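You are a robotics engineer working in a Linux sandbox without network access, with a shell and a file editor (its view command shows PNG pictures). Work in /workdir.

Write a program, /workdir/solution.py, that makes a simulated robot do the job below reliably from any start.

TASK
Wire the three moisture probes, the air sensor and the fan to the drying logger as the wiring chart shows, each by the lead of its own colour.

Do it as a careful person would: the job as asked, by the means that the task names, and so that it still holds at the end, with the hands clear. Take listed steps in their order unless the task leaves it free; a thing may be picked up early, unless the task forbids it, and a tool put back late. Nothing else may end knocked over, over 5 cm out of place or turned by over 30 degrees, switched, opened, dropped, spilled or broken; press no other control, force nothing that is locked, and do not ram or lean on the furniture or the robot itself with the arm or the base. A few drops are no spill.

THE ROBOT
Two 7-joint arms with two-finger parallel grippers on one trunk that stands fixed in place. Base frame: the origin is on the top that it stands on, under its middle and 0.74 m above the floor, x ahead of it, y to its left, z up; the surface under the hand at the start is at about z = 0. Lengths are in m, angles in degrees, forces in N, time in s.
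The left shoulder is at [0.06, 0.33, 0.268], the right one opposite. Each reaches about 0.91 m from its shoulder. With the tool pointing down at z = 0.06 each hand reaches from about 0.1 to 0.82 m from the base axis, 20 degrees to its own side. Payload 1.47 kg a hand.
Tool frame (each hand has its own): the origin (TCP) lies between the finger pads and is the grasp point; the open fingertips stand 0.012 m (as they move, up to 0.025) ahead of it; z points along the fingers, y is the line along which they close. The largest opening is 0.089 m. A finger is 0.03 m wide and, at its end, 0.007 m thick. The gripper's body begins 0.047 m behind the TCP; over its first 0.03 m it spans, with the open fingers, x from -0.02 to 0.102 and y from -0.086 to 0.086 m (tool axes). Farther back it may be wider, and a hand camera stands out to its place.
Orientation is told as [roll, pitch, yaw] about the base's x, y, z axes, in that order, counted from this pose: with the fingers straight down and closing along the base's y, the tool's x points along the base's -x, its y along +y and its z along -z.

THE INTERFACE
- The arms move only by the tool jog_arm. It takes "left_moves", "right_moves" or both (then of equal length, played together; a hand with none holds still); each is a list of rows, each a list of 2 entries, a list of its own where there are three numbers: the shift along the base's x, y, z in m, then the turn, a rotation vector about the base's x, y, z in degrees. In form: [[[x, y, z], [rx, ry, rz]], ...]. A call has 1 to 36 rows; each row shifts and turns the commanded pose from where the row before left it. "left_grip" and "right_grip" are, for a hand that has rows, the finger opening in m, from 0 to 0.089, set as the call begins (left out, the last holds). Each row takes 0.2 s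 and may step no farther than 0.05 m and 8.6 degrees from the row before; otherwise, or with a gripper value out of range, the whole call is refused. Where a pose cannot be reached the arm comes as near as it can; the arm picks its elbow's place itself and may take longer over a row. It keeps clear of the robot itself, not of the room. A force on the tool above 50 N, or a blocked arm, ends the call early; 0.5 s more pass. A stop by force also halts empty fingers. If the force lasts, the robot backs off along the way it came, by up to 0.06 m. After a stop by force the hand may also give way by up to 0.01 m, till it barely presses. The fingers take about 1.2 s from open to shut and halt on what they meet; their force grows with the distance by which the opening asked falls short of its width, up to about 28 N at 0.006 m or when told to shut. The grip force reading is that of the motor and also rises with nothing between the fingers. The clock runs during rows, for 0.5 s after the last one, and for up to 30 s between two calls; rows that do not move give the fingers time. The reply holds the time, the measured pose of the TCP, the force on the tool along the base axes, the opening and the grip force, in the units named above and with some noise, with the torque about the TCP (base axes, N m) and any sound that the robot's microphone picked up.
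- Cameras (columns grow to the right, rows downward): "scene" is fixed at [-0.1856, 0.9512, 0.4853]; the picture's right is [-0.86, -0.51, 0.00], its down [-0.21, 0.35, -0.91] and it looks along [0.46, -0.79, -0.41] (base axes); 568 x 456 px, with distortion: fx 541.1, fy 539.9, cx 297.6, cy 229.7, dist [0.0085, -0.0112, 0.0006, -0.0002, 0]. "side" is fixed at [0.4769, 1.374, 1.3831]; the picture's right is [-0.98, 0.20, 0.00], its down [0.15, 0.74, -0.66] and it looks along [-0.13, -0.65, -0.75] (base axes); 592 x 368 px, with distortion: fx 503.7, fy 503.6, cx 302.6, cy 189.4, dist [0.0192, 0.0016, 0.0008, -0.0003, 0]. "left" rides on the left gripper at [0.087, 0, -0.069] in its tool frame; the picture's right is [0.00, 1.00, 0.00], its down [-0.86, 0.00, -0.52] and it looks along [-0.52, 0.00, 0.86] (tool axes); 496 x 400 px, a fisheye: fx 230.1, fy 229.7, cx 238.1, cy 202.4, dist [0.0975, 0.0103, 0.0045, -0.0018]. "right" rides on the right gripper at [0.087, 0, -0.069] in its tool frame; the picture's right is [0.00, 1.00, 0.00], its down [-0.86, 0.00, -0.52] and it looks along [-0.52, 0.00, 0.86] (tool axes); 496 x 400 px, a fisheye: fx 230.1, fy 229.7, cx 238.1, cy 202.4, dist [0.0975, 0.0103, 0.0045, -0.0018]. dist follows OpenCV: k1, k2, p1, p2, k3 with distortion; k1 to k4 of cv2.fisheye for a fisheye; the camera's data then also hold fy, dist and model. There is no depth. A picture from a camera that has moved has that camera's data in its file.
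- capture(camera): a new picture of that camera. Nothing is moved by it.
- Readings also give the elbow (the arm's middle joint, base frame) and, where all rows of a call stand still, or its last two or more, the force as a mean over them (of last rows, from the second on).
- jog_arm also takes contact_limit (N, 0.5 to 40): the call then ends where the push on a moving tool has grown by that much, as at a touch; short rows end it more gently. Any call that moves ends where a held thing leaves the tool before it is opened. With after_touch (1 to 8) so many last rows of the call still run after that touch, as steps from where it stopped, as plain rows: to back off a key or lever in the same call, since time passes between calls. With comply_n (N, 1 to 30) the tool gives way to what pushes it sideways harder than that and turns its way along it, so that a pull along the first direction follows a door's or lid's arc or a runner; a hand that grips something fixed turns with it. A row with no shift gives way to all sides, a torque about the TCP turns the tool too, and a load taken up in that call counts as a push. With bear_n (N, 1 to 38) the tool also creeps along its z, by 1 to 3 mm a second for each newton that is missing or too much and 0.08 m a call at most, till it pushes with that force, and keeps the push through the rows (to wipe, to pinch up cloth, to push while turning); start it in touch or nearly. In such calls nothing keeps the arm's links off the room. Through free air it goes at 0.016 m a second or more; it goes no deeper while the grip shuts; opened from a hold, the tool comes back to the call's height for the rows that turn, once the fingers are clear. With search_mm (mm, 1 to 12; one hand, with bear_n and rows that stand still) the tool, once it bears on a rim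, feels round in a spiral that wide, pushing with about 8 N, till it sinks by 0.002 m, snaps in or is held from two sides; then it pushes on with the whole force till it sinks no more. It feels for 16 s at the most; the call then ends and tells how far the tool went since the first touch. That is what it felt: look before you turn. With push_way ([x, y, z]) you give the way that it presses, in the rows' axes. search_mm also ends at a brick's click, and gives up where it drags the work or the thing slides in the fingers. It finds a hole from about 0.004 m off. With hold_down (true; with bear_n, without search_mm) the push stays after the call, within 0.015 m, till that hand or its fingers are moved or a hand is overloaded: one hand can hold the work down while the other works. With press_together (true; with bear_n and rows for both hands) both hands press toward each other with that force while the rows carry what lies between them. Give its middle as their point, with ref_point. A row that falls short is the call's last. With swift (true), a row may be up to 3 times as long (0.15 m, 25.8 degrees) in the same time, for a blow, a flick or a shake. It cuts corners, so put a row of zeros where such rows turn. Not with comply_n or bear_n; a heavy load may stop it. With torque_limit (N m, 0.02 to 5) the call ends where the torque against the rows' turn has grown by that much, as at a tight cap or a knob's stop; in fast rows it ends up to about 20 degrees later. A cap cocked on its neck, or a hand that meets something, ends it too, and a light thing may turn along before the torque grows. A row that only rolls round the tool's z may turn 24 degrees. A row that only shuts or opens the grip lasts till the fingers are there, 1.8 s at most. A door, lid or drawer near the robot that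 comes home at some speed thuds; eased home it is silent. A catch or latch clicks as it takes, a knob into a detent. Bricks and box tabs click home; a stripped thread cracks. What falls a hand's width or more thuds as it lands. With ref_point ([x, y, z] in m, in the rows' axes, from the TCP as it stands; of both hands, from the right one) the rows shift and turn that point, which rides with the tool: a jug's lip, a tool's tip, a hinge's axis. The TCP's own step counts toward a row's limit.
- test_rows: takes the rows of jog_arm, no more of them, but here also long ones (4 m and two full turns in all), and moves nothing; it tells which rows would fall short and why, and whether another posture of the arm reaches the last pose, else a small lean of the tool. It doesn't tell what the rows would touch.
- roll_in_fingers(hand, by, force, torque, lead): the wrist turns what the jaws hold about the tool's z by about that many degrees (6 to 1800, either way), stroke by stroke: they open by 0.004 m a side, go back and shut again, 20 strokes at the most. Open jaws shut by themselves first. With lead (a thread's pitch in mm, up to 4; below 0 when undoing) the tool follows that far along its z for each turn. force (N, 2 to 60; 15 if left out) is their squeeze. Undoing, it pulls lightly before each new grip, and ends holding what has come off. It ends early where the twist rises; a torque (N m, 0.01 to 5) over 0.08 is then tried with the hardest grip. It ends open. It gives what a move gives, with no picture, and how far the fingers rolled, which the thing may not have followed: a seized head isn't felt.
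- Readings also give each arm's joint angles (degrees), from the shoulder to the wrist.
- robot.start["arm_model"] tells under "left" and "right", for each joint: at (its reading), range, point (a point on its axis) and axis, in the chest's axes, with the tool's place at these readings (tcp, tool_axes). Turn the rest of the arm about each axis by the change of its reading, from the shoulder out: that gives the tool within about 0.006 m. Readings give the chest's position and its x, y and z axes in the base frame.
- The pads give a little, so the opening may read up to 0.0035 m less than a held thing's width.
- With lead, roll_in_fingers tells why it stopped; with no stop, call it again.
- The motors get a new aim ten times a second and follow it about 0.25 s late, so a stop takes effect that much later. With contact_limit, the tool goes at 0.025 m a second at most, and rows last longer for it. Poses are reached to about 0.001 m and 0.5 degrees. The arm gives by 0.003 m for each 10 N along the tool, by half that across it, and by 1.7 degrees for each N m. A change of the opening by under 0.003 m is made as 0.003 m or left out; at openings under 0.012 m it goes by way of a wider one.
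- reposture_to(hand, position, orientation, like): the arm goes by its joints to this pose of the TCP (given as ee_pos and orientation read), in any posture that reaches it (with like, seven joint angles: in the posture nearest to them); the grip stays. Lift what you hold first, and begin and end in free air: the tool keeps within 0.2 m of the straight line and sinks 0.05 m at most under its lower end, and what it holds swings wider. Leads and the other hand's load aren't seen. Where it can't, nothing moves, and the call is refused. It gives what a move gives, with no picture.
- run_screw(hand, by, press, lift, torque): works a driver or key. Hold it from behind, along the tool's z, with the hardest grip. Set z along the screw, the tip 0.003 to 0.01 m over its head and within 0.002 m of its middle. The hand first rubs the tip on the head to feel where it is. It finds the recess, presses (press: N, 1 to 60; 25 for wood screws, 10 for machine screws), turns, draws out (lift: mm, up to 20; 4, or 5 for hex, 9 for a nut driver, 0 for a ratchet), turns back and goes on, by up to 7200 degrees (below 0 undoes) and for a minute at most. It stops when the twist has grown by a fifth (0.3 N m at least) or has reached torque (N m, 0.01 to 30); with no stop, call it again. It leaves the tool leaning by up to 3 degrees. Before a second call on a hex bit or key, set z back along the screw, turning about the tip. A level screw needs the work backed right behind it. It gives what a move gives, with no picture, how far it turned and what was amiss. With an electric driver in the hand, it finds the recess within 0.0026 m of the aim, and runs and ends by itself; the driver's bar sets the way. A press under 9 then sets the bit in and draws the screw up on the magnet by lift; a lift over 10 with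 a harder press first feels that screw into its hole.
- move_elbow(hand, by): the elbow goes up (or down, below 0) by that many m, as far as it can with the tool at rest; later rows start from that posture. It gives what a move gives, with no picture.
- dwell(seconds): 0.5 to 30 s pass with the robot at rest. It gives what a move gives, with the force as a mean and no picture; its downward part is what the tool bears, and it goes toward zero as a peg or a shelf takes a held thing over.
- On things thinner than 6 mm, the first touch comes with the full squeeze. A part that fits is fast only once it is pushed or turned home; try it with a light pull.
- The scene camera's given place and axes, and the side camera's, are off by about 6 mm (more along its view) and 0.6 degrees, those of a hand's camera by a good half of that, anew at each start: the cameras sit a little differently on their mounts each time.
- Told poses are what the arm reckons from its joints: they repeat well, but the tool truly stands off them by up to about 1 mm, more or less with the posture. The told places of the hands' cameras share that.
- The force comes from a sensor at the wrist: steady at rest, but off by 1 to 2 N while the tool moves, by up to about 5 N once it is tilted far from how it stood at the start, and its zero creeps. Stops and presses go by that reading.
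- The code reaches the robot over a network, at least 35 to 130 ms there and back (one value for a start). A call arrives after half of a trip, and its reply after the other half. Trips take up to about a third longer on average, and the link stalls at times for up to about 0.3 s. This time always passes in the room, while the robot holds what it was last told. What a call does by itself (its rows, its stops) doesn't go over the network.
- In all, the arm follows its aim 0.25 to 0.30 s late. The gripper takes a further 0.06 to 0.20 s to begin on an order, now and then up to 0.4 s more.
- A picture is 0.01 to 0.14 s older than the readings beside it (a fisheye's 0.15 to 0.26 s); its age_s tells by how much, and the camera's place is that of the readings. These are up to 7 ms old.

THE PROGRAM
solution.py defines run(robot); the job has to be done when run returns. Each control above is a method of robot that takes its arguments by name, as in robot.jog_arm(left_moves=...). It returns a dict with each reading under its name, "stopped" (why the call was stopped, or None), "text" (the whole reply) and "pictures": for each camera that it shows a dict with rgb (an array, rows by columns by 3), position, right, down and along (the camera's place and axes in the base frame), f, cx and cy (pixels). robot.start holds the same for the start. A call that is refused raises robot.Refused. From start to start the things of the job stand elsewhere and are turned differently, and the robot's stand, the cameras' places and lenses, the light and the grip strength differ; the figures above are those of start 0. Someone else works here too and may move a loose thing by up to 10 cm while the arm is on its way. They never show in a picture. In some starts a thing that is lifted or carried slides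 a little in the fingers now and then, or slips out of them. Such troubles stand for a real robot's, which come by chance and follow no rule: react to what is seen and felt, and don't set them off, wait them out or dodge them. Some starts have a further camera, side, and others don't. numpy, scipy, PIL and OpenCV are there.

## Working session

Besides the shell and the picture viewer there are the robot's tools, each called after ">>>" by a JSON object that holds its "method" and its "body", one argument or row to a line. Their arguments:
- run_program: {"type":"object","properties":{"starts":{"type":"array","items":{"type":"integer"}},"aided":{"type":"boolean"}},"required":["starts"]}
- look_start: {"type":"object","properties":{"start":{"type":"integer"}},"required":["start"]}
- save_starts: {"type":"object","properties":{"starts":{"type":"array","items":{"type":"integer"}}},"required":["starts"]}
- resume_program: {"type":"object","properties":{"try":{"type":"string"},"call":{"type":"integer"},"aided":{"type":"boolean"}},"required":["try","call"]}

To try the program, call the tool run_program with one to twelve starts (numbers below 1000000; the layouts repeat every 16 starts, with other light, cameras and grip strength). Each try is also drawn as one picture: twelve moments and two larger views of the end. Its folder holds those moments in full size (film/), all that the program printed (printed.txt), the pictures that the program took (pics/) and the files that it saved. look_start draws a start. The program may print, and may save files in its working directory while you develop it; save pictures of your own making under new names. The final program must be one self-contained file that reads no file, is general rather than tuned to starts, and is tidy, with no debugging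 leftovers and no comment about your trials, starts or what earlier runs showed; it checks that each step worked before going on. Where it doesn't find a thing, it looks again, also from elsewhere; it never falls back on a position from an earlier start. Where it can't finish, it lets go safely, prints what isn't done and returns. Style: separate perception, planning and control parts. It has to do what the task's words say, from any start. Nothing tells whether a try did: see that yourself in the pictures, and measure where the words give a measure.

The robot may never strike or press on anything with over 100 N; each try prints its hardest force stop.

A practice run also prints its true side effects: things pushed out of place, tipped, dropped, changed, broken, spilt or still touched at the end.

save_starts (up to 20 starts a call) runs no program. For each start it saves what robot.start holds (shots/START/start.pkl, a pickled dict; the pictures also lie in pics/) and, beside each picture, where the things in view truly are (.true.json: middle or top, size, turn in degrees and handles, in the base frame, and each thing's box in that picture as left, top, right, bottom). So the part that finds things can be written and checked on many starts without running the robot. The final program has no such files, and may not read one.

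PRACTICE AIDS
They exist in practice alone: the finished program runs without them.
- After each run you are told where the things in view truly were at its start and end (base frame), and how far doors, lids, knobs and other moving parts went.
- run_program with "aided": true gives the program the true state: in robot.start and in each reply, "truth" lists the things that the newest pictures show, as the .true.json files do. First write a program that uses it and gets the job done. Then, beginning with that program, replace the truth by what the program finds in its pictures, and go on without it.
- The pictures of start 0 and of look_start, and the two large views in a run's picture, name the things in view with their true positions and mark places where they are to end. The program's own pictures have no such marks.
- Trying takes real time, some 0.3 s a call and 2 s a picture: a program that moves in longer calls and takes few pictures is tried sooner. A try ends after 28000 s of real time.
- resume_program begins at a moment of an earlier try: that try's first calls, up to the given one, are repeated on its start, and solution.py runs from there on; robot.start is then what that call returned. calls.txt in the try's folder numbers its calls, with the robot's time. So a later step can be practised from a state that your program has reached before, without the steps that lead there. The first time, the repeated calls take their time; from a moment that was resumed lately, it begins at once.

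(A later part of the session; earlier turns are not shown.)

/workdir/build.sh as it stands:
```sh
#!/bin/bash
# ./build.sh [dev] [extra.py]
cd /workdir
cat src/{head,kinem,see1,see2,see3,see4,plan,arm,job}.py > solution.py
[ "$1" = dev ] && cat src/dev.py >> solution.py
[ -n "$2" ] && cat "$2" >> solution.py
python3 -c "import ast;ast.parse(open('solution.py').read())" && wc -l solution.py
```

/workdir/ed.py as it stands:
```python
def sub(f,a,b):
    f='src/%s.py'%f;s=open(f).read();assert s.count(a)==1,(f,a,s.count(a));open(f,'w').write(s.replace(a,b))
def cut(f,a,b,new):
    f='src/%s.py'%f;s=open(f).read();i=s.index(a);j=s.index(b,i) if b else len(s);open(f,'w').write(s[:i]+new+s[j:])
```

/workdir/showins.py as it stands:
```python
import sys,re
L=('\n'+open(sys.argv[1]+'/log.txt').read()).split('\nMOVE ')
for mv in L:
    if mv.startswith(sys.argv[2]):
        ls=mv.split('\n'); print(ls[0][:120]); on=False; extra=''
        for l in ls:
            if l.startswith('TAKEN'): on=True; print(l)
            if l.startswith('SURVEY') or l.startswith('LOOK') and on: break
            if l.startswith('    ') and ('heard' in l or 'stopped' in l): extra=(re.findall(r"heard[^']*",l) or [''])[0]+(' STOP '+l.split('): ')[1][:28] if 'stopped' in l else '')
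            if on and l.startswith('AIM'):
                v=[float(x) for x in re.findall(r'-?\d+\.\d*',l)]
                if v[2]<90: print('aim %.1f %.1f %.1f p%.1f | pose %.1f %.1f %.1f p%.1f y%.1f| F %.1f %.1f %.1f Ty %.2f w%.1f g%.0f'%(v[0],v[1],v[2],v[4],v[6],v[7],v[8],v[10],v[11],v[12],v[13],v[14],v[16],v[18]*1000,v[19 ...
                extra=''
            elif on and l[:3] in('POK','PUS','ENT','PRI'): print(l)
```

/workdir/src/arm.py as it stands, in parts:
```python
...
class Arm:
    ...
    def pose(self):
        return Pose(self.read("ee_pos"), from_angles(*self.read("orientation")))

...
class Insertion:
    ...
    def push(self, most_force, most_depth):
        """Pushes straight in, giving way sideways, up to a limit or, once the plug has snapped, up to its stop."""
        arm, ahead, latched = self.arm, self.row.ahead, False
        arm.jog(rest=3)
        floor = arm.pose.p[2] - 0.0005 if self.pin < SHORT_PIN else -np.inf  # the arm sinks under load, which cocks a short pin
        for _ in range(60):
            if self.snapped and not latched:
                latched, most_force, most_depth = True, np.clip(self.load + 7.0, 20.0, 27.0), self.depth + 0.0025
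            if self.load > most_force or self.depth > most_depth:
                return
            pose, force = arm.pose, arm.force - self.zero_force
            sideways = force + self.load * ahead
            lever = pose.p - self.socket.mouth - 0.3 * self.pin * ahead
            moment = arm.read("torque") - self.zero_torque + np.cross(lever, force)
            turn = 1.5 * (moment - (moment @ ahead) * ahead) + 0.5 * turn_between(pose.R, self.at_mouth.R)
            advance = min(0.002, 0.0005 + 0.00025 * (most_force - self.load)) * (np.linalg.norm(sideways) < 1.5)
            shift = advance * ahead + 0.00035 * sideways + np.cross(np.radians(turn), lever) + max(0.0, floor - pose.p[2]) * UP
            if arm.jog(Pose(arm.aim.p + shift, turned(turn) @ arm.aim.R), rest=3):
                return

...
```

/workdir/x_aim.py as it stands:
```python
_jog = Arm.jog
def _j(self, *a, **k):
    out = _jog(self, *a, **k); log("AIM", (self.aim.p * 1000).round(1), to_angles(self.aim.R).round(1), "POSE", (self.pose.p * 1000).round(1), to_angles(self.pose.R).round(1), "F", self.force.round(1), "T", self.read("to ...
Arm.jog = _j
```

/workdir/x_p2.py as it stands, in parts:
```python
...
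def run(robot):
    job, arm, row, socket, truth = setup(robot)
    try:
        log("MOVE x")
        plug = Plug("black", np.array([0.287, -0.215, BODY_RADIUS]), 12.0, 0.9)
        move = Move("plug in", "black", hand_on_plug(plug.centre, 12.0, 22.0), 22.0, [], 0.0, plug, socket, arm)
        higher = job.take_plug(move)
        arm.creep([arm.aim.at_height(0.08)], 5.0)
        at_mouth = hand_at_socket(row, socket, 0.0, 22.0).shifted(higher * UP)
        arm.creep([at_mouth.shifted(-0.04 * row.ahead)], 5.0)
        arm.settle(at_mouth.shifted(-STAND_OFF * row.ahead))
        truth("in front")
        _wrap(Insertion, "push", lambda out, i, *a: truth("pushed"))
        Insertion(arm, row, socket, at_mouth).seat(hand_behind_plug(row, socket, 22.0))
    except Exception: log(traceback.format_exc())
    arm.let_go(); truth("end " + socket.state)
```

```bash
cd /workdir && grep "^PRINT\|^POKED\|^PUSHED\|^ENTERED\|Traceback\|Error\|Setback" runs/042_start1030/log.txt | cut -c1-130; python3 showins.py runs/042_start1030 x | grep "^aim" | cut -c1-105 | awk 'NR>8' | awk 'NR%2==0' | head -40
```

```text
PRINT truth in front [([0.351, -0.32, 0.046], 91.0, 98, [0.035, 0.058])]
POKED black False (15.0, np.float64(0.006164283880322197)) 6.3 [-7.9 -0.2 -7.4]
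PRINT truth pushed [([0.377, -0.32, 0.044], 90.0, 97, [0.033, 0.055])]
ENTERED black 6.3
PUSHED black False (24.0, 0.012) 10.6 [-14.5   0.6  -4. ]
PRINT truth pushed [([0.381, -0.32, 0.043], 91.0, 97, [0.032, 0.053])]
PUSHED black False (34.0, -0.012499999999999997) -19.6 [-35.    0.    0.9]
PRINT truth pushed [([0.381, -0.319, 0.042], 89.0, 97, [0.032, 0.053])]
PRINT truth end home [([0.385, -0.32, 0.045], 90.0, 91, [0.036, 0.053])]
aim 375.8 -320.4 68.3 p-22.6 | pose 368.4 -319.8 65.9 p-21.2 y-0.1| F -11.3 -0.8 -1.2 Ty 0.14 w14.0 g28 
aim 377.2 -320.3 69.3 p-23.3 | pose 368.7 -319.4 65.8 p-21.7 y-0.4| F -10.9 -0.2 -5.3 Ty 0.23 w14.0 g28 
aim 377.2 -319.8 69.3 p-23.4 | pose 369.1 -319.4 64.9 p-21.9 y-0.3| F -11.7 -0.6 -4.2 Ty 0.22 w14.0 g28 
aim 377.1 -319.1 69.3 p-23.5 | pose 369.1 -319.4 65.0 p-21.9 y-0.4| F -9.0 -1.1 -8.0 Ty 0.31 w14.0 g28 
aim 377.1 -319.3 68.7 p-23.5 | pose 369.1 -319.3 64.9 p-22.0 y-0.4| F -10.6 -1.7 -5.2 Ty 0.22 w14.0 g28 
aim 377.1 -319.8 69.0 p-23.6 | pose 369.3 -319.7 64.8 p-22.0 y0.2| F -11.2 -0.5 -4.8 Ty 0.20 w14.0 g28 
aim 377.1 -319.5 69.3 p-23.5 | pose 369.3 -319.5 64.7 p-22.0 y0.0| F -8.8 -1.5 -8.0 Ty 0.30 w14.0 g28 
aim 377.2 -320.2 69.2 p-23.4 | pose 369.3 -319.5 64.8 p-21.9 y0.1| F -9.2 -0.2 -7.8 Ty 0.31 w14.0 g28 
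aim 377.2 -319.6 69.2 p-23.3 | pose 369.4 -319.4 65.0 p-21.6 y-0.6| F -8.5 -1.4 -7.9 Ty 0.32 w14.0 g28 
aim 377.2 -319.3 68.9 p-23.4 | pose 369.4 -319.4 64.9 p-21.8 y-0.3| F -10.6 -1.7 -4.7 Ty 0.24 w14.0 g28 
aim 377.1 -319.6 69.6 p-23.5 | pose 369.4 -319.4 64.8 p-21.9 y-0.3| F -9.0 -1.5 -8.0 Ty 0.32 w14.0 g28 
aim 377.2 -319.3 69.8 p-23.5 | pose 369.4 -319.4 64.8 p-22.0 y-0.4| F -9.4 -1.6 -7.4 Ty 0.28 w14.0 g28 
aim 377.1 -319.7 68.4 p-23.5 | pose 369.4 -319.4 64.9 p-21.9 y-0.1| F -11.1 -0.9 -4.7 Ty 0.27 w14.0 g27 
aim 377.2 -319.6 69.3 p-23.5 | pose 369.5 -319.6 64.7 p-21.9 y-0.2| F -9.4 -1.0 -7.0 Ty 0.32 w14.0 g28 
aim 377.2 -319.4 68.5 p-23.5 | pose 369.5 -319.5 64.8 p-21.9 y0.0| F -10.2 -2.4 -5.1 Ty 0.29 w14.0 g28 
aim 377.2 -320.1 69.3 p-23.3 | pose 369.5 -319.6 64.8 p-21.9 y0.2| F -9.5 0.5 -5.0 Ty 0.27 w14.0 g28 
aim 377.2 -319.4 69.8 p-23.2 | pose 369.6 -319.6 65.0 p-21.5 y-0.4| F -8.8 -1.3 -7.6 Ty 0.28 w14.0 g27 
aim 377.2 -319.6 66.6 p-23.4 | pose 369.5 -319.4 64.1 p-22.1 y-0.3| F -10.5 -2.1 -2.9 Ty 0.13 w14.0 g28 
aim 377.2 -319.1 66.1 p-23.2 | pose 371.3 -319.5 62.8 p-22.3 y-0.1| F -6.6 0.2 -4.8 Ty 0.13 w14.0 g28 
aim 377.3 -318.6 64.7 p-23.0 | pose 371.5 -319.2 62.9 p-22.0 y-0.5| F -9.3 -1.2 -1.4 Ty 0.14 w14.0 g28 
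aim 379.2 -318.8 65.7 p-23.2 | pose 372.2 -319.3 63.0 p-21.9 y0.2| F -8.8 -1.6 -5.0 Ty 0.20 w14.0 g28 
aim 379.3 -318.9 65.9 p-23.1 | pose 372.3 -319.3 63.1 p-21.8 y0.0| F -9.6 -2.2 -3.4 Ty 0.22 w14.0 g28 
aim 379.3 -319.0 66.4 p-23.0 | pose 372.3 -319.2 63.0 p-22.0 y-0.2| F -7.9 -0.2 -4.1 Ty 0.17 w14.0 g28 
aim 379.4 -318.3 65.3 p-22.9 | pose 372.5 -319.1 63.3 p-21.6 y-0.2| F -8.5 -2.8 -3.5 Ty 0.17 w14.0 g28 
aim 381.3 -319.1 66.1 p-23.0 | pose 372.8 -319.3 63.4 p-21.5 y0.0| F -12.5 -0.8 -2.4 Ty 0.22 w14.0 g28 
aim 381.2 -318.7 66.6 p-23.3 | pose 372.8 -319.1 63.4 p-21.8 y-0.5| F -9.4 -1.2 -6.7 Ty 0.29 w14.0 g28 
aim 381.2 -319.4 66.9 p-23.2 | pose 373.0 -319.4 63.5 p-21.5 y0.1| F -10.2 -0.9 -5.4 Ty 0.30 w14.0 g28 
aim 381.2 -319.1 66.6 p-23.3 | pose 373.0 -319.2 63.3 p-21.8 y-0.3| F -12.6 -1.0 -2.0 Ty 0.22 w14.0 g28 
aim 381.2 -318.9 66.4 p-23.3 | pose 373.0 -319.2 63.4 p-21.8 y-0.1| F -11.3 -2.5 -3.2 Ty 0.24 w14.0 g28 
aim 381.3 -319.1 66.9 p-23.1 | pose 373.2 -319.5 63.6 p-21.4 y-0.0| F -9.0 -0.3 -5.5 Ty 0.27 w14.0 g28 
aim 381.2 -318.9 65.5 p-23.4 | pose 373.1 -319.3 63.3 p-21.9 y-0.1| F -9.9 -1.9 -3.0 Ty 0.20 w14.0 g28 
aim 381.2 -319.3 65.8 p-23.2 | pose 373.2 -319.3 63.4 p-21.9 y0.0| F -11.1 -0.4 -2.3 Ty 0.20 w14.0 g27 
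aim 381.3 -318.7 66.7 p-23.1 | pose 373.2 -319.3 63.4 p-21.8 y0.0| F -7.4 -1.5 -7.2 Ty 0.26 w14.0 g28 
aim 383.3 -319.3 66.4 p-22.9 | pose 373.5 -319.3 63.5 p-21.3 y0.0| F -14.2 -2.5 -1.4 Ty 0.26 w14.0 g28 
aim 383.2 -319.8 66.0 p-23.4 | pose 373.6 -319.5 63.5 p-21.4 y0.2| F -14.6 -2.1 -1.4 Ty 0.23 w14.0 g28 
aim 383.1 -319.6 67.3 p-23.5 | pose 373.6 -319.4 63.4 p-21.7 y-0.1| F -10.4 -0.5 -5.7 Ty 0.27 w14.0 g28 
aim 383.1 -319.1 65.6 p-23.5 | pose 373.5 -319.4 63.3 p-21.9 y-0.2| F -13.0 -1.6 -1.8 Ty 0.19 w14.0 g29 
aim 383.2 -319.4 66.9 p-23.4 | pose 373.6 -319.5 63.4 p-21.7 y-0.0| F -10.6 -0.9 -5.7 Ty 0.26 w14.0 g28 
aim 383.1 -319.2 66.4 p-23.5 | pose 373.7 -319.4 63.4 p-21.8 y-0.1| F -13.0 -1.3 -2.2 Ty 0.17 w14.0 g27 
aim 383.1 -319.0 66.0 p-23.5 | pose 373.7 -319.3 63.3 p-21.9 y-0.1| F -12.8 -0.8 -2.1 Ty 0.21 w14.0 g28 
```

```bash
cd /workdir && python3 - <<'EOF'
from ed import *
sub('arm','''            sideways = force + self.load * ahead
''','''            sideways = force + self.load * ahead
            if sideways[2] < -3.0:  # the socket leads the pin down
                floor = min(floor, pose.p[2] - 0.0005)
''')
EOF
sed 's/shifted(higher \* UP)/shifted((higher + 0.0015) * UP)/' x_p2.py > x_p3.py && ./build.sh dev x_p3.py
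```

```text
1739 solution.py
```

>>> {"method": "resume_program", "body": {
  "try": "runs/040_start1030",
  "call": 978,
  "aided": true
}}

```text
start 1030: the program ran to its end; ended at 2237 s after 133 calls; force stops 0; side effects: none; picture: runs/043_start1030/film.png
truly, at the start (base frame, m): blue lead middle [0.231, 0.387, 0.003]; blue plug middle [0.336, 0.442, 0.007], turned -94.0 degrees; blue plug middle [0.326, 0.316, 0.007], turned -94.0 degrees; white lead middle [0.231, 0.152, 0.003]; white plug middle [0.307, 0.241, 0.007], turned -72.0 degrees; white plug middle [0.345, 0.121, 0.007], turned -72.0 degrees; red lead middle [0.202, 0.012, 0.003]; red plug middle [0.304, 0.074, 0.007], turned -87.0 degrees; red plug middle [0.3, -0.052, 0.007], turned -93.0 degrees; black lead middle [0.274, -0.104, 0.003]; black plug middle [0.337, -0.013, 0.007], turned -70.0 degrees; black plug middle [0.381, -0.131, 0.007], turned -69.0 degrees; yellow lead middle [0.283, -0.288, 0.003]; yellow plug middle [0.397, -0.255, 0.007], turned -106.0 degrees; yellow plug middle [0.361, -0.376, 0.007], turned -106.0 degrees; wiring chart middle [0.655, -0.139, 0.169], turned -93.0 degrees
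truly, at the end (base frame, m): blue lead middle [0.304, 0.15, 0.031]; blue plug middle [0.395, 0.285, 0.045], turned -90.0 degrees; blue plug middle [0.395, 0.088, 0.045], turned 90.0 degrees; white lead middle [0.293, -0.102, 0.025]; white plug middle [0.395, -0.2, 0.045], turned -90.0 degrees; white plug middle [0.395, -0.044, 0.045], turned -90.0 degrees; red lead middle [0.294, 0.222, 0.019]; red plug middle [0.395, 0.044, 0.045], turned -90.0 degrees; red plug middle [0.395, 0.38, 0.045], turned 90.0 degrees; black lead middle [0.289, -0.203, 0.033]; black plug middle [0.385, -0.32, 0.045], turned 90.0 degrees; black plug middle [0.385, -0.088, 0.045], turned 90.0 degrees; yellow lead middle [0.298, 0.123, 0.028]; yellow plug middle [0.395, 0.19, 0.045], turned 90.0 degrees; yellow plug middle [0.395, 0.0, 0.045], turned -90.0 degrees; wiring chart middle [0.655, -0.139, 0.169], turned -93.0 degrees
```

```bash
cd /workdir && grep "^PRINT\|^POKED\|^PUSHED\|^ENTERED\|Traceback\|Error\|Setback" runs/043_start1030/log.txt | sed 's/np.float64//' | cut -c1-110; python3 showins.py runs/043_start1030 x | grep "^aim" | cut -c1-105 | awk 'NR>8' | awk 'NR%3==0' | head -24
```

```text
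PRINT truth in front [([0.351, -0.32, 0.048], 91.0, 98, [0.037, 0.06])]
POKED black False (15.0, (0.006362323034973515)) 4.9 [-18.4  -0.6   3.5]
PRINT truth pushed [([0.376, -0.32, 0.048], 91.0, 98, [0.036, 0.059])]
POKED black False (15.0, (0.006764282456967145)) 5.0 [-15.7  -0.8   2.1]
PRINT truth pushed [([0.376, -0.321, 0.046], 91.0, 99, [0.034, 0.057])]
POKED black False (15.0, (0.006364719043847668)) 4.9 [-15.5   0.2   2.2]
PRINT truth pushed [([0.376, -0.321, 0.05], 90.0, 99, [0.039, 0.062])]
POKED black False (15.0, (0.0064647188066218175)) 6.6 [-6.8  0.6 -1.8]
PRINT truth pushed [([0.377, -0.321, 0.043], 91.0, 98, [0.032, 0.054])]
ENTERED black 6.6
PUSHED black False (24.0, 0.012) 10.9 [-27.5  -0.8   5.8]
PRINT truth pushed [([0.381, -0.32, 0.042], 91.0, 99, [0.03, 0.053])]
PUSHED black False (34.0, -0.012499999999999997) -19.6 [-35.   -0.4   0.6]
PRINT truth pushed [([0.381, -0.319, 0.042], 89.0, 100, [0.03, 0.053])]
PRINT truth end home [([0.385, -0.32, 0.045], 90.0, 90, [0.037, 0.053])]
aim 372.0 -319.9 70.6 p-22.4 | pose 368.3 -319.9 68.7 p-21.8 y-0.2| F -7.0 -0.1 -1.4 Ty 0.07 w14.5 g28 
aim 374.0 -319.7 69.8 p-22.4 | pose 368.3 -319.8 68.9 p-21.8 y-0.3| F -10.5 -1.2 2.1 Ty 0.00 w14.0 g28 
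aim 375.7 -319.7 71.0 p-23.0 | pose 368.2 -319.8 68.7 p-22.0 y-0.3| F -12.0 -2.2 -0.1 Ty 0.11 w14.0 g28 
aim 377.1 -319.7 71.5 p-23.2 | pose 368.3 -319.8 68.8 p-21.8 y-0.1| F -15.1 -1.8 -0.6 Ty 0.14 w14.0 g28 
aim 358.3 -319.8 68.7 p-21.9 | pose 358.9 -320.1 69.6 p-21.9 y-0.2| F -0.7 -1.5 -0.1 Ty -0.10 w14.0 g28 
aim 368.6 -320.4 65.8 p-21.8 | pose 368.4 -320.3 66.9 p-21.8 y-0.2| F -1.3 -0.9 0.0 Ty -0.09 w14.0 g28 
aim 372.5 -320.4 66.4 p-22.1 | pose 368.5 -320.9 66.4 p-21.6 y-0.4| F -7.5 -1.8 1.5 Ty 0.03 w14.0 g28 
aim 374.4 -320.8 67.6 p-22.4 | pose 368.4 -320.7 66.7 p-21.6 y-0.4| F -10.0 -1.4 0.2 Ty 0.09 w14.0 g28 
aim 377.3 -320.9 68.3 p-22.9 | pose 368.5 -321.0 66.7 p-21.6 y-0.1| F -13.0 -1.5 -0.4 Ty 0.17 w14.0 g28 
aim 358.3 -320.5 70.8 p-22.0 | pose 358.4 -321.0 71.1 p-22.4 y0.2| F -0.7 -0.6 0.1 Ty -0.08 w14.0 g28 
aim 370.2 -320.6 71.2 p-22.3 | pose 368.2 -321.0 71.2 p-22.1 y-0.3| F -4.8 -1.0 0.6 Ty -0.04 w14.5 g27 
aim 373.9 -321.6 71.9 p-22.9 | pose 368.3 -320.9 71.0 p-22.0 y0.0| F -10.3 -0.7 0.9 Ty 0.03 w14.5 g27 
aim 377.2 -321.9 72.6 p-23.5 | pose 368.2 -320.7 70.8 p-22.2 y-0.2| F -16.3 -0.5 2.3 Ty 0.06 w14.5 g28 
aim 368.3 -320.6 64.9 p-21.8 | pose 368.3 -320.6 64.9 p-21.8 y-0.5| F -2.4 -1.1 0.5 Ty -0.09 w14.5 g27  S
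aim 372.2 -320.8 64.2 p-22.1 | pose 369.6 -320.5 63.5 p-21.6 y-0.0| F -5.7 0.3 -0.2 Ty 0.06 w14.5 g28 
aim 374.0 -320.0 64.1 p-22.6 | pose 370.0 -319.7 63.0 p-21.9 y-0.1| F -6.5 0.0 -1.6 Ty 0.15 w14.5 g28 
aim 376.0 -319.3 63.9 p-22.6 | pose 371.4 -319.1 62.1 p-21.7 y0.0| F -7.3 -0.3 -2.4 Ty 0.19 w14.5 g28 
aim 376.0 -318.6 64.0 p-22.8 | pose 371.4 -319.0 62.0 p-22.1 y-0.2| F -6.5 -2.1 -2.6 Ty 0.17 w14.5 g28 
aim 376.1 -319.3 62.9 p-22.4 | pose 371.5 -319.1 62.1 p-21.9 y0.1| F -8.2 -0.9 1.4 Ty 0.03 w14.5 g28 
aim 377.9 -318.8 63.3 p-22.9 | pose 371.8 -319.0 62.1 p-21.9 y0.2| F -9.5 -1.3 -1.7 Ty 0.16 w14.5 g28 
aim 379.9 -319.2 63.3 p-22.9 | pose 372.1 -319.4 62.2 p-21.9 y0.1| F -14.4 -1.8 1.8 Ty 0.15 w14.5 g28 
aim 379.9 -320.0 64.8 p-23.0 | pose 372.3 -319.5 62.3 p-21.8 y0.2| F -13.7 0.4 -0.8 Ty 0.19 w14.5 g28 
aim 381.9 -319.1 63.7 p-23.2 | pose 372.6 -319.1 62.3 p-21.7 y-0.2| F -17.8 -1.6 3.4 Ty 0.16 w14.5 g28 
aim 385.6 -319.5 64.7 p-23.5 | pose 373.5 -319.2 62.3 p-21.9 y-0.1| F -22.4 -1.5 3.4 Ty 0.22 w14.5 g28 
```

```bash
cd /workdir && cp -r src src_023 && ./build.sh && cp solution.py final_023.py && md5sum final_023.py && ./build.sh dev x_aim.py && rm -f tmp/close40.pkl
```

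```text
1633 solution.py
9e28947fabe109f493ee0b743915c6c7  final_023.py
1704 solution.py
```

>>> {"method": "run_program", "body": {
  "starts": [1030,1046,1062,1033,1034,1035,1036,1037,1038,1039,1040,1041]
}}

```text
start 1030: the program ran to its end; ended at 3108 s after 1570 calls; force stops 0; side effects: none; picture: runs/044_start1030/film.png
truly, at the start (base frame, m): blue lead middle [0.231, 0.387, 0.003]; blue plug middle [0.336, 0.442, 0.007], turned -94.0 degrees; blue plug middle [0.326, 0.316, 0.007], turned -94.0 degrees; white lead middle [0.231, 0.152, 0.003]; white plug middle [0.307, 0.241, 0.007], turned -72.0 degrees; white plug middle [0.345, 0.121, 0.007], turned -72.0 degrees; red lead middle [0.202, 0.012, 0.003]; red plug middle [0.304, 0.074, 0.007], turned -87.0 degrees; red plug middle [0.3, -0.052, 0.007], turned -93.0 degrees; black lead middle [0.274, -0.104, 0.003]; black plug middle [0.337, -0.013, 0.007], turned -70.0 degrees; black plug middle [0.381, -0.131, 0.007], turned -69.0 degrees; yellow lead middle [0.283, -0.288, 0.003]; yellow plug middle [0.397, -0.255, 0.007], turned -106.0 degrees; yellow plug middle [0.361, -0.376, 0.007], turned -106.0 degrees; wiring chart middle [0.655, -0.139, 0.169], turned -93.0 degrees
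truly, at the end (base frame, m): blue lead middle [0.304, 0.15, 0.031]; blue plug middle [0.395, 0.285, 0.045], turned -90.0 degrees; blue plug middle [0.395, 0.088, 0.045], turned 90.0 degrees; white lead middle [0.294, -0.099, 0.028]; white plug middle [0.395, -0.2, 0.045], turned -90.0 degrees; white plug middle [0.395, -0.044, 0.045], turned -90.0 degrees; red lead middle [0.294, 0.222, 0.019]; red plug middle [0.395, 0.044, 0.045], turned -90.0 degrees; red plug middle [0.395, 0.38, 0.045], turned 90.0 degrees; black lead middle [0.295, -0.212, 0.022]; black plug middle [0.385, -0.32, 0.045], turned 90.0 degrees; black plug middle [0.385, -0.088, 0.045], turned 90.0 degrees; yellow lead middle [0.298, 0.123, 0.028]; yellow plug middle [0.395, 0.19, 0.045], turned 90.0 degrees; yellow plug middle [0.395, 0.0, 0.045], turned -90.0 degrees

start 1046: the program ran to its end; ended at 4094 s after 2085 calls; force stops 0; side effects: none; picture: runs/044_start1046/film.png
truly, at the start (base frame, m): blue lead middle [0.231, 0.387, 0.003]; blue plug middle [0.336, 0.442, 0.007], turned -95.0 degrees; blue plug middle [0.326, 0.316, 0.007], turned -94.0 degrees; white lead middle [0.231, 0.151, 0.003]; white plug middle [0.307, 0.241, 0.007], turned -72.0 degrees; white plug middle [0.345, 0.121, 0.007], turned -72.0 degrees; red lead middle [0.202, 0.012, 0.003]; red plug middle [0.304, 0.073, 0.007], turned -87.0 degrees; red plug middle [0.3, -0.053, 0.007], turned -93.0 degrees; black lead middle [0.274, -0.104, 0.003]; black plug middle [0.337, -0.013, 0.007], turned -70.0 degrees; black plug middle [0.381, -0.131, 0.007], turned -69.0 degrees; yellow lead middle [0.283, -0.288, 0.003]; yellow plug middle [0.397, -0.255, 0.007], turned -106.0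 degrees; yellow plug middle [0.361, -0.376, 0.007], turned -106.0 degrees; wiring chart middle [0.655, -0.139, 0.169], turned -93.0 degrees
truly, at the end (base frame, m): blue lead middle [0.296, 0.154, 0.035]; blue plug middle [0.395, 0.285, 0.045], turned -90.0 degrees; blue plug middle [0.395, 0.088, 0.045], turned 90.0 degrees; white lead middle [0.297, -0.121, 0.015]; white plug middle [0.395, -0.044, 0.045], turned -90.0 degrees; white plug middle [0.395, -0.2, 0.045], turned -90.0 degrees; red lead middle [0.292, 0.22, 0.019]; red plug middle [0.395, 0.044, 0.045], turned -90.0 degrees; red plug middle [0.395, 0.38, 0.045], turned 90.0 degrees; black lead middle [0.258, -0.209, 0.029]; black plug middle [0.385, -0.088, 0.045], turned 92.0 degrees; black plug middle [0.385, -0.32, 0.045], turned 90.0 degrees; yellow lead middle [0.305, 0.124, 0.026]; yellow plug middle [0.395, 0.19, 0.045], turned 90.0 degrees; yellow plug middle [0.395, 0.0, 0.045], turned -90.0 degrees

start 1062: the program ran to its end; ended at 2325 s after 1150 calls; force stops 0; side effects: none; picture: runs/044_start1062/film.png
truly, at the start (base frame, m): blue lead middle [0.231, 0.387, 0.003]; blue plug middle [0.336, 0.442, 0.007], turned -95.0 degrees; blue plug middle [0.326, 0.316, 0.007], turned -94.0 degrees; white lead middle [0.231, 0.151, 0.003]; white plug middle [0.307, 0.241, 0.007], turned -72.0 degrees; white plug middle [0.345, 0.121, 0.007], turned -72.0 degrees; red lead middle [0.202, 0.012, 0.003]; red plug middle [0.304, 0.073, 0.007], turned -87.0 degrees; red plug middle [0.3, -0.053, 0.007], turned -93.0 degrees; black lead middle [0.274, -0.104, 0.003]; black plug middle [0.337, -0.013, 0.007], turned -70.0 degrees; black plug middle [0.381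, -0.131, 0.007], turned -69.0 degrees; yellow lead middle [0.283, -0.288, 0.003]; yellow plug middle [0.397, -0.255, 0.007], turned -106.0 degrees; yellow plug middle [0.361, -0.376, 0.007], turned -106.0 degrees; wiring chart middle [0.655, -0.139, 0.169], turned -93.0 degrees
truly, at the end (base frame, m): blue lead middle [0.304, 0.149, 0.031]; blue plug middle [0.395, 0.285, 0.045], turned -90.0 degrees; blue plug middle [0.395, 0.088, 0.045], turned 90.0 degrees; white lead middle [0.294, -0.099, 0.03]; white plug middle [0.395, -0.2, 0.045], turned -90.0 degrees; white plug middle [0.395, -0.044, 0.045], turned -90.0 degrees; red lead middle [0.292, 0.22, 0.019]; red plug middle [0.395, 0.044, 0.045], turned -90.0 degrees; red plug middle [0.395, 0.38, 0.045], turned 90.0 degrees; black lead middle [0.294, -0.201, 0.022]; black plug middle [0.385, -0.32, 0.045], turned 90.0 degrees; black plug middle [0.385, -0.088, 0.045], turned 90.0 degrees; yellow lead middle [0.298, 0.122, 0.028]; yellow plug middle [0.395, 0.19, 0.045], turned 90.0 degrees; yellow plug middle [0.395, 0.0, 0.045], turned -90.0 degrees

start 1033: the program ran to its end; ended at 2416 s after 1250 calls; force stops 0; side effects: none; picture: runs/044_start1033/film.png
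truly, at the start (base frame, m): blue lead middle [0.136, 0.578, 0.003]; blue plug middle [0.254, 0.584, 0.007], turned -119.0 degrees; blue plug middle [0.193, 0.474, 0.007], turned -119.0 degrees; white lead middle [0.23, 0.369, 0.003]; white plug middle [0.328, 0.435, 0.007], turned -88.0 degrees; white plug middle [0.332, 0.309, 0.007], turned -88.0 degrees; red lead middle [0.219, 0.095, 0.003]; red plug middle [0.318, 0.159, 0.007], turned -90.0 degrees; red plug middle [0.32, 0.032, 0.007], turned -89.0 degrees; black lead middle [0.265, 0.127, 0.004]; black plug middle [0.348, 0.2, 0.007], turned -83.0 degrees; black plug middle [0.362, 0.074, 0.007], turned -84.0 degrees; yellow lead middle [0.138, -0.115, 0.003]; yellow plug middle [0.246, -0.065, 0.007], turned -97.0 degrees; yellow plug middle [0.229, -0.19, 0.007], turned -97.0 degrees; wiring chart middle [0.633, 0.026, 0.169], turned -84.0 degrees
truly, at the end (base frame, m): blue lead middle [0.303, 0.354, 0.019]; blue plug middle [0.395, 0.485, 0.045], turned -90.0 degrees; blue plug middle [0.395, 0.288, 0.045], turned 90.0 degrees; white lead middle [0.284, 0.09, 0.022]; white plug middle [0.395, 0.0, 0.045], turned 90.0 degrees; white plug middle [0.394, 0.156, 0.045], turned -90.0 degrees; red lead middle [0.292, 0.437, 0.031]; red plug middle [0.395, 0.58, 0.045], turned 90.0 degrees; red plug middle [0.395, 0.244, 0.045], turned -90.0 degrees; black lead middle [0.292, -0.006, 0.021]; black plug middle [0.385, -0.12, 0.045], turned 90.0 degrees; black plug middle [0.385, 0.112, 0.045], turned -90.0 degrees; yellow lead middle [0.282, 0.32, 0.036]; yellow plug middle [0.395, 0.2, 0.045], turned -90.0 degrees; yellow plug middle [0.395, 0.39, 0.045], turned -90.0 degrees

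start 1034: the program ran to its end; ended at 2118 s after 1086 calls; force stops 0; side effects: none; picture: runs/044_start1034/film.png
truly, at the start (base frame, m): blue lead middle [0.168, 0.565, 0.003]; blue plug middle [0.279, 0.605, 0.007], turned -102.0 degrees; blue plug middle [0.252, 0.482, 0.007], turned -102.0 degrees; white lead middle [0.22, 0.257, 0.005]; white plug middle [0.305, 0.343, 0.007], turned -76.0 degrees; white plug middle [0.329, 0.219, 0.007], turned -78.0 degrees; red lead middle [0.239, 0.246, 0.003]; red plug middle [0.35, 0.298, 0.007], turned -94.0 degrees; red plug middle [0.324, 0.17, 0.007], turned -97.0 degrees; black lead middle [0.135, 0.078, 0.003]; black plug middle [0.212, 0.156, 0.007], turned -79.0 degrees; black plug middle [0.235, 0.032, 0.007], turned -79.0 degrees; yellow lead middle [0.232, -0.174, 0.003]; yellow plug middle [0.311, -0.085, 0.007], turned -74.0 degrees; yellow plug middle [0.346, -0.207, 0.007], turned -74.0 degrees; wiring chart middle [0.631, 0.055, 0.169], turned -97.0 degrees
truly, at the end (base frame, m): blue lead middle [0.287, 0.383, 0.019]; blue plug middle [0.395, 0.288, 0.045], turned -90.0 degrees; blue plug middle [0.395, 0.485, 0.045], turned 90.0 degrees; white lead middle [0.271, 0.054, 0.056]; white plug middle [0.395, 0.0, 0.045], turned 90.0 degrees; white plug middle [0.395, 0.156, 0.045], turned -90.0 degrees; red lead middle [0.294, 0.389, 0.034]; red plug middle [0.395, 0.244, 0.045], turned -90.0 degrees; red plug middle [0.395, 0.58, 0.045], turned 90.0 degrees; black lead middle [0.29, -0.005, 0.021]; black plug middle [0.385, -0.12, 0.045], turned 90.0 degrees; black plug middle [0.385, 0.112, 0.045], turned -90.0 degrees; yellow lead middle [0.301, 0.33, 0.031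]; yellow plug middle [0.395, 0.39, 0.045], turned 90.0 degrees; yellow plug middle [0.395, 0.2, 0.045], turned -90.0 degrees

start 1035: the program ran to its end; ended at 2293 s after 1124 calls; force stops 0; side effects: none; picture: runs/044_start1035/film.png
truly, at the start (base frame, m): blue lead middle [0.238, 0.228, 0.003]; blue plug middle [0.356, 0.235, 0.007], turned -119.0 degrees; blue plug middle [0.295, 0.125, 0.007], turned -119.0 degrees; white lead middle [0.166, -0.005, 0.003]; white plug middle [0.275, 0.042, 0.007], turned -99.0 degrees; white plug middle [0.256, -0.082, 0.007], turned -99.0 degrees; red lead middle [0.22, -0.191, 0.003]; red plug middle [0.319, -0.126, 0.007], turned -89.0 degrees; red plug middle [0.321, -0.252, 0.007], turned -89.0 degrees; black lead middle [0.229, -0.388, 0.003]; black plug middle [0.312, -0.316, 0.007], turned -84.0 degrees; black plug middle [0.325, -0.442, 0.007], turned -84.0 degrees; yellow lead middle [0.126, -0.501, 0.003]; yellow plug middle [0.241, -0.477, 0.007], turned -110.0 degrees; yellow plug middle [0.203, -0.589, 0.007], turned -107.0 degrees; wiring chart middle [0.624, -0.368, 0.169], turned -100.0 degrees
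truly, at the end (base frame, m): blue lead middle [0.286, -0.011, 0.021]; blue plug middle [0.395, -0.112, 0.045], turned 90.0 degrees; blue plug middle [0.395, 0.085, 0.045], turned -90.0 degrees; white lead middle [0.29, -0.339, 0.036]; white plug middle [0.395, -0.4, 0.045], turned -90.0 degrees; white plug middle [0.395, -0.244, 0.045], turned -90.0 degrees; red lead middle [0.289, -0.002, 0.029]; red plug middle [0.395, -0.156, 0.045], turned 90.0 degrees; red plug middle [0.395, 0.18, 0.045], turned -90.0 degrees; black lead middle [0.29, -0.407, 0.02]; black plug middle [0.385, -0.52, 0.045], turned 90.0 degrees; black plug middle [0.385, -0.288, 0.045], turned -90.0 degrees; yellow lead middle [0.286, -0.109, 0.024]; yellow plug middle [0.395, -0.01, 0.045], turned -90.0 degrees; yellow plug middle [0.395, -0.2, 0.045], turned -90.0 degrees

start 1036: the program ran to its end; ended at 2205 s after 1064 calls; force stops 0; side effects: none; picture: runs/044_start1036/film.png
truly, at the start (base frame, m): blue lead middle [0.216, 0.307, 0.003]; blue plug middle [0.291, 0.398, 0.007], turned -72.0 degrees; blue plug middle [0.331, 0.279, 0.007], turned -71.0 degrees; white lead middle [0.255, 0.108, 0.004]; white plug middle [0.371, 0.143, 0.007], turned -101.0 degrees; white plug middle [0.347, 0.019, 0.007], turned -101.0 degrees; red lead middle [0.218, 0.018, 0.003]; red plug middle [0.318, 0.083, 0.007], turned -89.0 degrees; red plug middle [0.32, -0.043, 0.007], turned -89.0 degrees; black lead middle [0.258, -0.161, 0.003]; black plug middle [0.345, -0.094, 0.007], turned -88.0 degrees; black plug middle [0.35, -0.22, 0.007], turned -88.0 degrees; yellow lead middle [0.266, -0.406, 0.003]; yellow plug middle [0.318, -0.3, 0.007], turned -58.0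 degrees; yellow plug middle [0.385, -0.407, 0.007], turned -58.0 degrees; wiring chart middle [0.649, -0.172, 0.169], turned -89.0 degrees
truly, at the end (base frame, m): blue lead middle [0.287, 0.188, 0.02]; blue plug middle [0.395, 0.088, 0.045], turned 90.0 degrees; blue plug middle [0.395, 0.285, 0.045], turned -90.0 degrees; white lead middle [0.289, -0.122, 0.031]; white plug middle [0.395, -0.2, 0.045], turned -90.0 degrees; white plug middle [0.395, -0.044, 0.045], turned -90.0 degrees; red lead middle [0.292, 0.184, 0.03]; red plug middle [0.395, 0.38, 0.045], turned -90.0 degrees; red plug middle [0.395, 0.044, 0.045], turned 90.0 degrees; black lead middle [0.296, -0.205, 0.015]; black plug middle [0.385, -0.088, 0.045], turned -90.0 degrees; black plug middle [0.385, -0.32, 0.045], turned -90.0 degrees; yellow lead middle [0.3, 0.129, 0.027]; yellow plug middle [0.395, 0.19, 0.045], turned 90.0 degrees; yellow plug middle [0.395, 0.0, 0.045], turned -90.0 degrees

start 1037: the program ran to its end; ended at 2154 s after 1052 calls; force stops 0; side effects: none; picture: runs/044_start1037/film.png
truly, at the start (base frame, m): blue lead middle [0.121, 0.486, 0.003]; blue plug middle [0.178, 0.59, 0.007], turned -61.0 degrees; blue plug middle [0.239, 0.479, 0.007], turned -61.0 degrees; white lead middle [0.239, 0.371, 0.003]; white plug middle [0.345, 0.423, 0.007], turned -96.0 degrees; white plug middle [0.333, 0.298, 0.007], turned -96.0 degrees; red lead middle [0.238, 0.195, 0.003]; red plug middle [0.338, 0.26, 0.007], turned -89.0 degrees; red plug middle [0.34, 0.134, 0.007], turned -89.0 degrees; black lead middle [0.157, 0.066, 0.003]; black plug middle [0.219, 0.156, 0.007], turned -69.0 degrees; black plug middle [0.263, 0.039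, 0.007], turned -69.0 degrees; yellow lead middle [0.229, -0.182, 0.003]; yellow plug middle [0.303, -0.09, 0.007], turned -71.0 degrees; yellow plug middle [0.344, -0.209, 0.007], turned -71.0 degrees; wiring chart middle [0.649, 0.106, 0.169], turned -83.0 degrees
truly, at the end (base frame, m): blue lead middle [0.308, 0.354, 0.019]; blue plug middle [0.395, 0.485, 0.045], turned -90.0 degrees; blue plug middle [0.395, 0.288, 0.045], turned 90.0 degrees; white lead middle [0.271, 0.052, 0.055]; white plug middle [0.395, 0.0, 0.045], turned 90.0 degrees; white plug middle [0.395, 0.156, 0.045], turned -90.0 degrees; red lead middle [0.292, 0.387, 0.032]; red plug middle [0.395, 0.244, 0.045], turned -90.0 degrees; red plug middle [0.395, 0.58, 0.045], turned 90.0 degrees; black lead middle [0.29, -0.006, 0.021]; black plug middle [0.385, -0.12, 0.045], turned 90.0 degrees; black plug middle [0.385, 0.112, 0.045], turned -90.0 degrees; yellow lead middle [0.299, 0.328, 0.029]; yellow plug middle [0.395, 0.39, 0.045], turned 90.0 degrees; yellow plug middle [0.395, 0.2, 0.045], turned -90.0 degrees

start 1038: the program ran to its end; ended at 2199 s after 1105 calls; force stops 0; side effects: none; picture: runs/044_start1038/film.png
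truly, at the start (base frame, m): blue lead middle [0.123, 0.03, 0.003]; blue plug middle [0.214, 0.106, 0.007], turned -83.0 degrees; blue plug middle [0.231, -0.019, 0.007], turned -83.0 degrees; white lead middle [0.189, -0.147, 0.003]; white plug middle [0.283, -0.074, 0.007], turned -84.0 degrees; white plug middle [0.296, -0.2, 0.007], turned -84.0 degrees; red lead middle [0.217, -0.305, 0.003]; red plug middle [0.314, -0.236, 0.007], turned -87.0 degrees; red plug middle [0.321, -0.362, 0.007], turned -87.0 degrees; black lead middle [0.15, -0.486, 0.003]; black plug middle [0.21, -0.394, 0.007], turned -68.0 degrees; black plug middle [0.258, -0.51, 0.007], turned -68.0 degrees; yellow lead middle [0.277, -0.75, 0.003]; yellow plug middle [0.343, -0.652, 0.007], turned -66.0 degrees; yellow plug middle [0.394, -0.767, 0.007], turned -66.0 degrees
truly, at the end (base frame, m): blue lead middle [0.294, -0.113, 0.014]; blue plug middle [0.395, -0.015, 0.045], turned -90.0 degrees; blue plug middle [0.395, -0.212, 0.045], turned -90.0 degrees; white lead middle [0.289, -0.412, 0.022]; white plug middle [0.395, -0.5, 0.045], turned 90.0 degrees; white plug middle [0.395, -0.344, 0.045], turned -90.0 degrees; red lead middle [0.292, -0.088, 0.02]; red plug middle [0.395, 0.08, 0.045], turned -90.0 degrees; red plug middle [0.395, -0.256, 0.045], turned -90.0 degrees; black lead middle [0.289, -0.509, 0.022]; black plug middle [0.385, -0.62, 0.045], turned 90.0 degrees; black plug middle [0.385, -0.388, 0.045], turned -90.0 degrees; yellow lead middle [0.289, -0.187, 0.026]; yellow plug middle [0.395, -0.3, 0.045], turned -90.0 degrees; yellow plug middle [0.395, -0.11, 0.045], turned -90.0 degrees

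start 1039: the program ran to its end; ended at 2228 s after 1142 calls; force stops 0; side effects: none; picture: runs/044_start1039/film.png
truly, at the start (base frame, m): blue lead middle [0.239, 0.385, 0.003]; blue plug middle [0.351, 0.423, 0.007], turned -104.0 degrees; blue plug middle [0.321, 0.3, 0.007], turned -104.0 degrees; white lead middle [0.2, 0.193, 0.003]; white plug middle [0.3, 0.257, 0.007], turned -90.0 degrees; white plug middle [0.301, 0.131, 0.007], turned -90.0 degrees; red lead middle [0.22, 0.035, 0.003]; red plug middle [0.332, 0.074, 0.007], turned -103.0 degrees; red plug middle [0.303, -0.049, 0.007], turned -103.0 degrees; black lead middle [0.261, -0.082, 0.003]; black plug middle [0.32, 0.02, 0.007], turned -68.0 degrees; black plug middle [0.366, -0.097, 0.007], turned -68.0 degrees; yellow lead middle [0.244, -0.391, 0.003]; yellow plug middle [0.346, -0.33, 0.007], turned -91.0 degrees; yellow plug middle [0.343, -0.456, 0.007], turned -91.0 degrees; wiring chart middle [0.627, -0.08, 0.169], turned -87.0 degrees
truly, at the end (base frame, m): blue lead middle [0.302, 0.153, 0.031]; blue plug middle [0.395, 0.285, 0.045], turned -90.0 degrees; blue plug middle [0.395, 0.088, 0.045], turned 90.0 degrees; white lead middle [0.294, -0.138, 0.029]; white plug middle [0.395, -0.2, 0.045], turned -90.0 degrees; white plug middle [0.395, -0.044, 0.045], turned -90.0 degrees; red lead middle [0.293, 0.222, 0.02]; red plug middle [0.395, 0.044, 0.045], turned -90.0 degrees; red plug middle [0.395, 0.38, 0.045], turned 90.0 degrees; black lead middle [0.293, -0.211, 0.015]; black plug middle [0.385, -0.088, 0.045], turned -90.0 degrees; black plug middle [0.385, -0.32, 0.045], turned -90.0 degrees; yellow lead middle [0.298, 0.123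, 0.03]; yellow plug middle [0.395, 0.19, 0.045], turned 90.0 degrees; yellow plug middle [0.395, 0.0, 0.045], turned -90.0 degrees

start 1040: the program ran to its end; ended at 3505 s after 1796 calls; force stops 1, the hardest at 50 N; side effects: none; picture: runs/044_start1040/film.png
truly, at the start (base frame, m): blue lead middle [0.164, 0.521, 0.003]; blue plug middle [0.256, 0.596, 0.007], turned -83.0 degrees; blue plug middle [0.271, 0.471, 0.007], turned -83.0 degrees; white lead middle [0.226, 0.359, 0.003]; white plug middle [0.319, 0.432, 0.007], turned -84.0 degrees; white plug middle [0.332, 0.306, 0.007], turned -84.0 degrees; red lead middle [0.214, 0.202, 0.003]; red plug middle [0.316, 0.263, 0.007], turned -91.0 degrees; red plug middle [0.312, 0.137, 0.007], turned -91.0 degrees; black lead middle [0.147, 0.05, 0.003]; black plug middle [0.235, 0.115, 0.007], turned -89.0 degrees; black plug middle [0.238, -0.011, 0.007], turned -89.0 degrees; yellow lead middle [0.352, -0.121, 0.003]; yellow plug middle [0.474, -0.076, 0.007], turned -108.0 degrees; yellow plug middle [0.436, -0.196, 0.007], turned -108.0 degrees; wiring chart middle [0.67, 0.048, 0.169], turned -88.0 degrees
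truly, at the end (base frame, m): blue lead middle [0.293, 0.355, 0.031]; blue plug middle [0.395, 0.485, 0.045], turned -90.0 degrees; blue plug middle [0.395, 0.288, 0.045], turned 90.0 degrees; white lead middle [0.292, 0.071, 0.015]; white plug middle [0.395, 0.156, 0.045], turned -90.0 degrees; white plug middle [0.395, 0.0, 0.045], turned -90.0 degrees; red lead middle [0.283, 0.405, 0.032]; red plug middle [0.395, 0.244, 0.045], turned -90.0 degrees; red plug middle [0.395, 0.58, 0.045], turned -90.0 degrees; black lead middle [0.343, -0.079, 0.019]; black plug middle [0.385, -0.12, 0.045], turned -90.0 degrees; black plug middle [0.384, 0.112, 0.045], turned 90.0 degrees; yellow lead middle [0.3, 0.328, 0.026]; yellow plug middle [0.395, 0.39, 0.045], turned 90.0 degrees; yellow plug middle [0.395, 0.2, 0.045], turned 90.0 degrees

start 1041: the program ran to its end; ended at 2295 s after 1094 calls; force stops 0; side effects: none; picture: runs/044_start1041/film.png
truly, at the start (base frame, m): blue lead middle [0.256, 0.405, 0.003]; blue plug middle [0.365, 0.45, 0.007], turned -100.0 degrees; blue plug middle [0.344, 0.326, 0.007], turned -100.0 degrees; white lead middle [0.187, 0.192, 0.003]; white plug middle [0.296, 0.237, 0.007], turned -100.0 degrees; white plug middle [0.275, 0.113, 0.007], turned -100.0 degrees; red lead middle [0.252, -0.052, 0.004]; red plug middle [0.35, -0.028, 0.007], turned -96.0 degrees; red plug middle [0.337, -0.154, 0.007], turned -96.0 degrees; black lead middle [0.197, -0.14, 0.003]; black plug middle [0.3, -0.103, 0.007], turned -105.0 degrees; black plug middle [0.267, -0.225, 0.007], turned -105.0 degrees; yellow lead middle [0.231, -0.345, 0.003]; yellow plug middle [0.337, -0.292, 0.007], turned -96.0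 degrees; yellow plug middle [0.324, -0.418, 0.007], turned -96.0 degrees; wiring chart middle [0.647, -0.097, 0.169], turned -89.0 degrees
truly, at the end (base frame, m): blue lead middle [0.291, 0.199, 0.022]; blue plug middle [0.395, 0.088, 0.045], turned 90.0 degrees; blue plug middle [0.395, 0.285, 0.045], turned -90.0 degrees; white lead middle [0.294, -0.14, 0.024]; white plug middle [0.395, -0.2, 0.045], turned -90.0 degrees; white plug middle [0.395, -0.044, 0.045], turned -90.0 degrees; red lead middle [0.283, 0.208, 0.023]; red plug middle [0.395, 0.044, 0.045], turned -90.0 degrees; red plug middle [0.395, 0.38, 0.045], turned -90.0 degrees; black lead middle [0.294, -0.205, 0.015]; black plug middle [0.385, -0.088, 0.045], turned -90.0 degrees; black plug middle [0.385, -0.32, 0.045], turned -90.0 degrees; yellow lead middle [0.288, 0.115, 0.03]; yellow plug middle [0.395, 0.0, 0.045], turned -90.0 degrees; yellow plug middle [0.395, 0.19, 0.045], turned -90.0 degrees
```

```bash
cd /workdir && ls && md5sum final_023.py solution.py && ls runs | tail -15
```

```text
brief.py
build.sh
cam.py
closeups.py
ctx.py
e1.py
e2.py
ed.py
exl2.py
exlib.py
final_021.py
final_022.py
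final_023.py
k2.py
kin.py
model.py
montage.py
pics
prof.py
pv.py
runs
short.sh
shots
showins.py
solution.py
src
src_012
src_013
src_016
src_019
src_020
src_021
src_022
src_023
start0
summ.py
sv.py
t1.py
t10.py
t11.py
t12.py
t13.py
t14.py
t15.py
t16.py
t17.py
t18.py
t19.py
t2.py
t20.py
t21.py
t22.py
t23.py
t24.py
t25.py
t26.py
t27.py
t28.py
t29.py
t3.py
t30.py
t31.py
t32.py
t33.py
t34.py
t35.py
t36.py
t37.py
t38.py
t39.py
t4.py
t5.py
t6.py
t7.py
t8.py
t9.py
tmp
x_aim.py
x_black.py
x_elbow.py
x_p1.py
x_p2.py
x_p3.py
x_pre.py
x_rear.py
x_rear2.py
x_rear3.py
x_rock.py
9e28947fabe109f493ee0b743915c6c7  final_023.py
2923e27c3060d83e403c3294656beccf  solution.py
041_start1030
042_start1030
043_start1030
044_start1030
044_start1033
044_start1034
044_start1035
044_start1036
044_start1037
044_start1038
044_start1039
044_start1040
044_start1041
044_start1046
044_start1062
```

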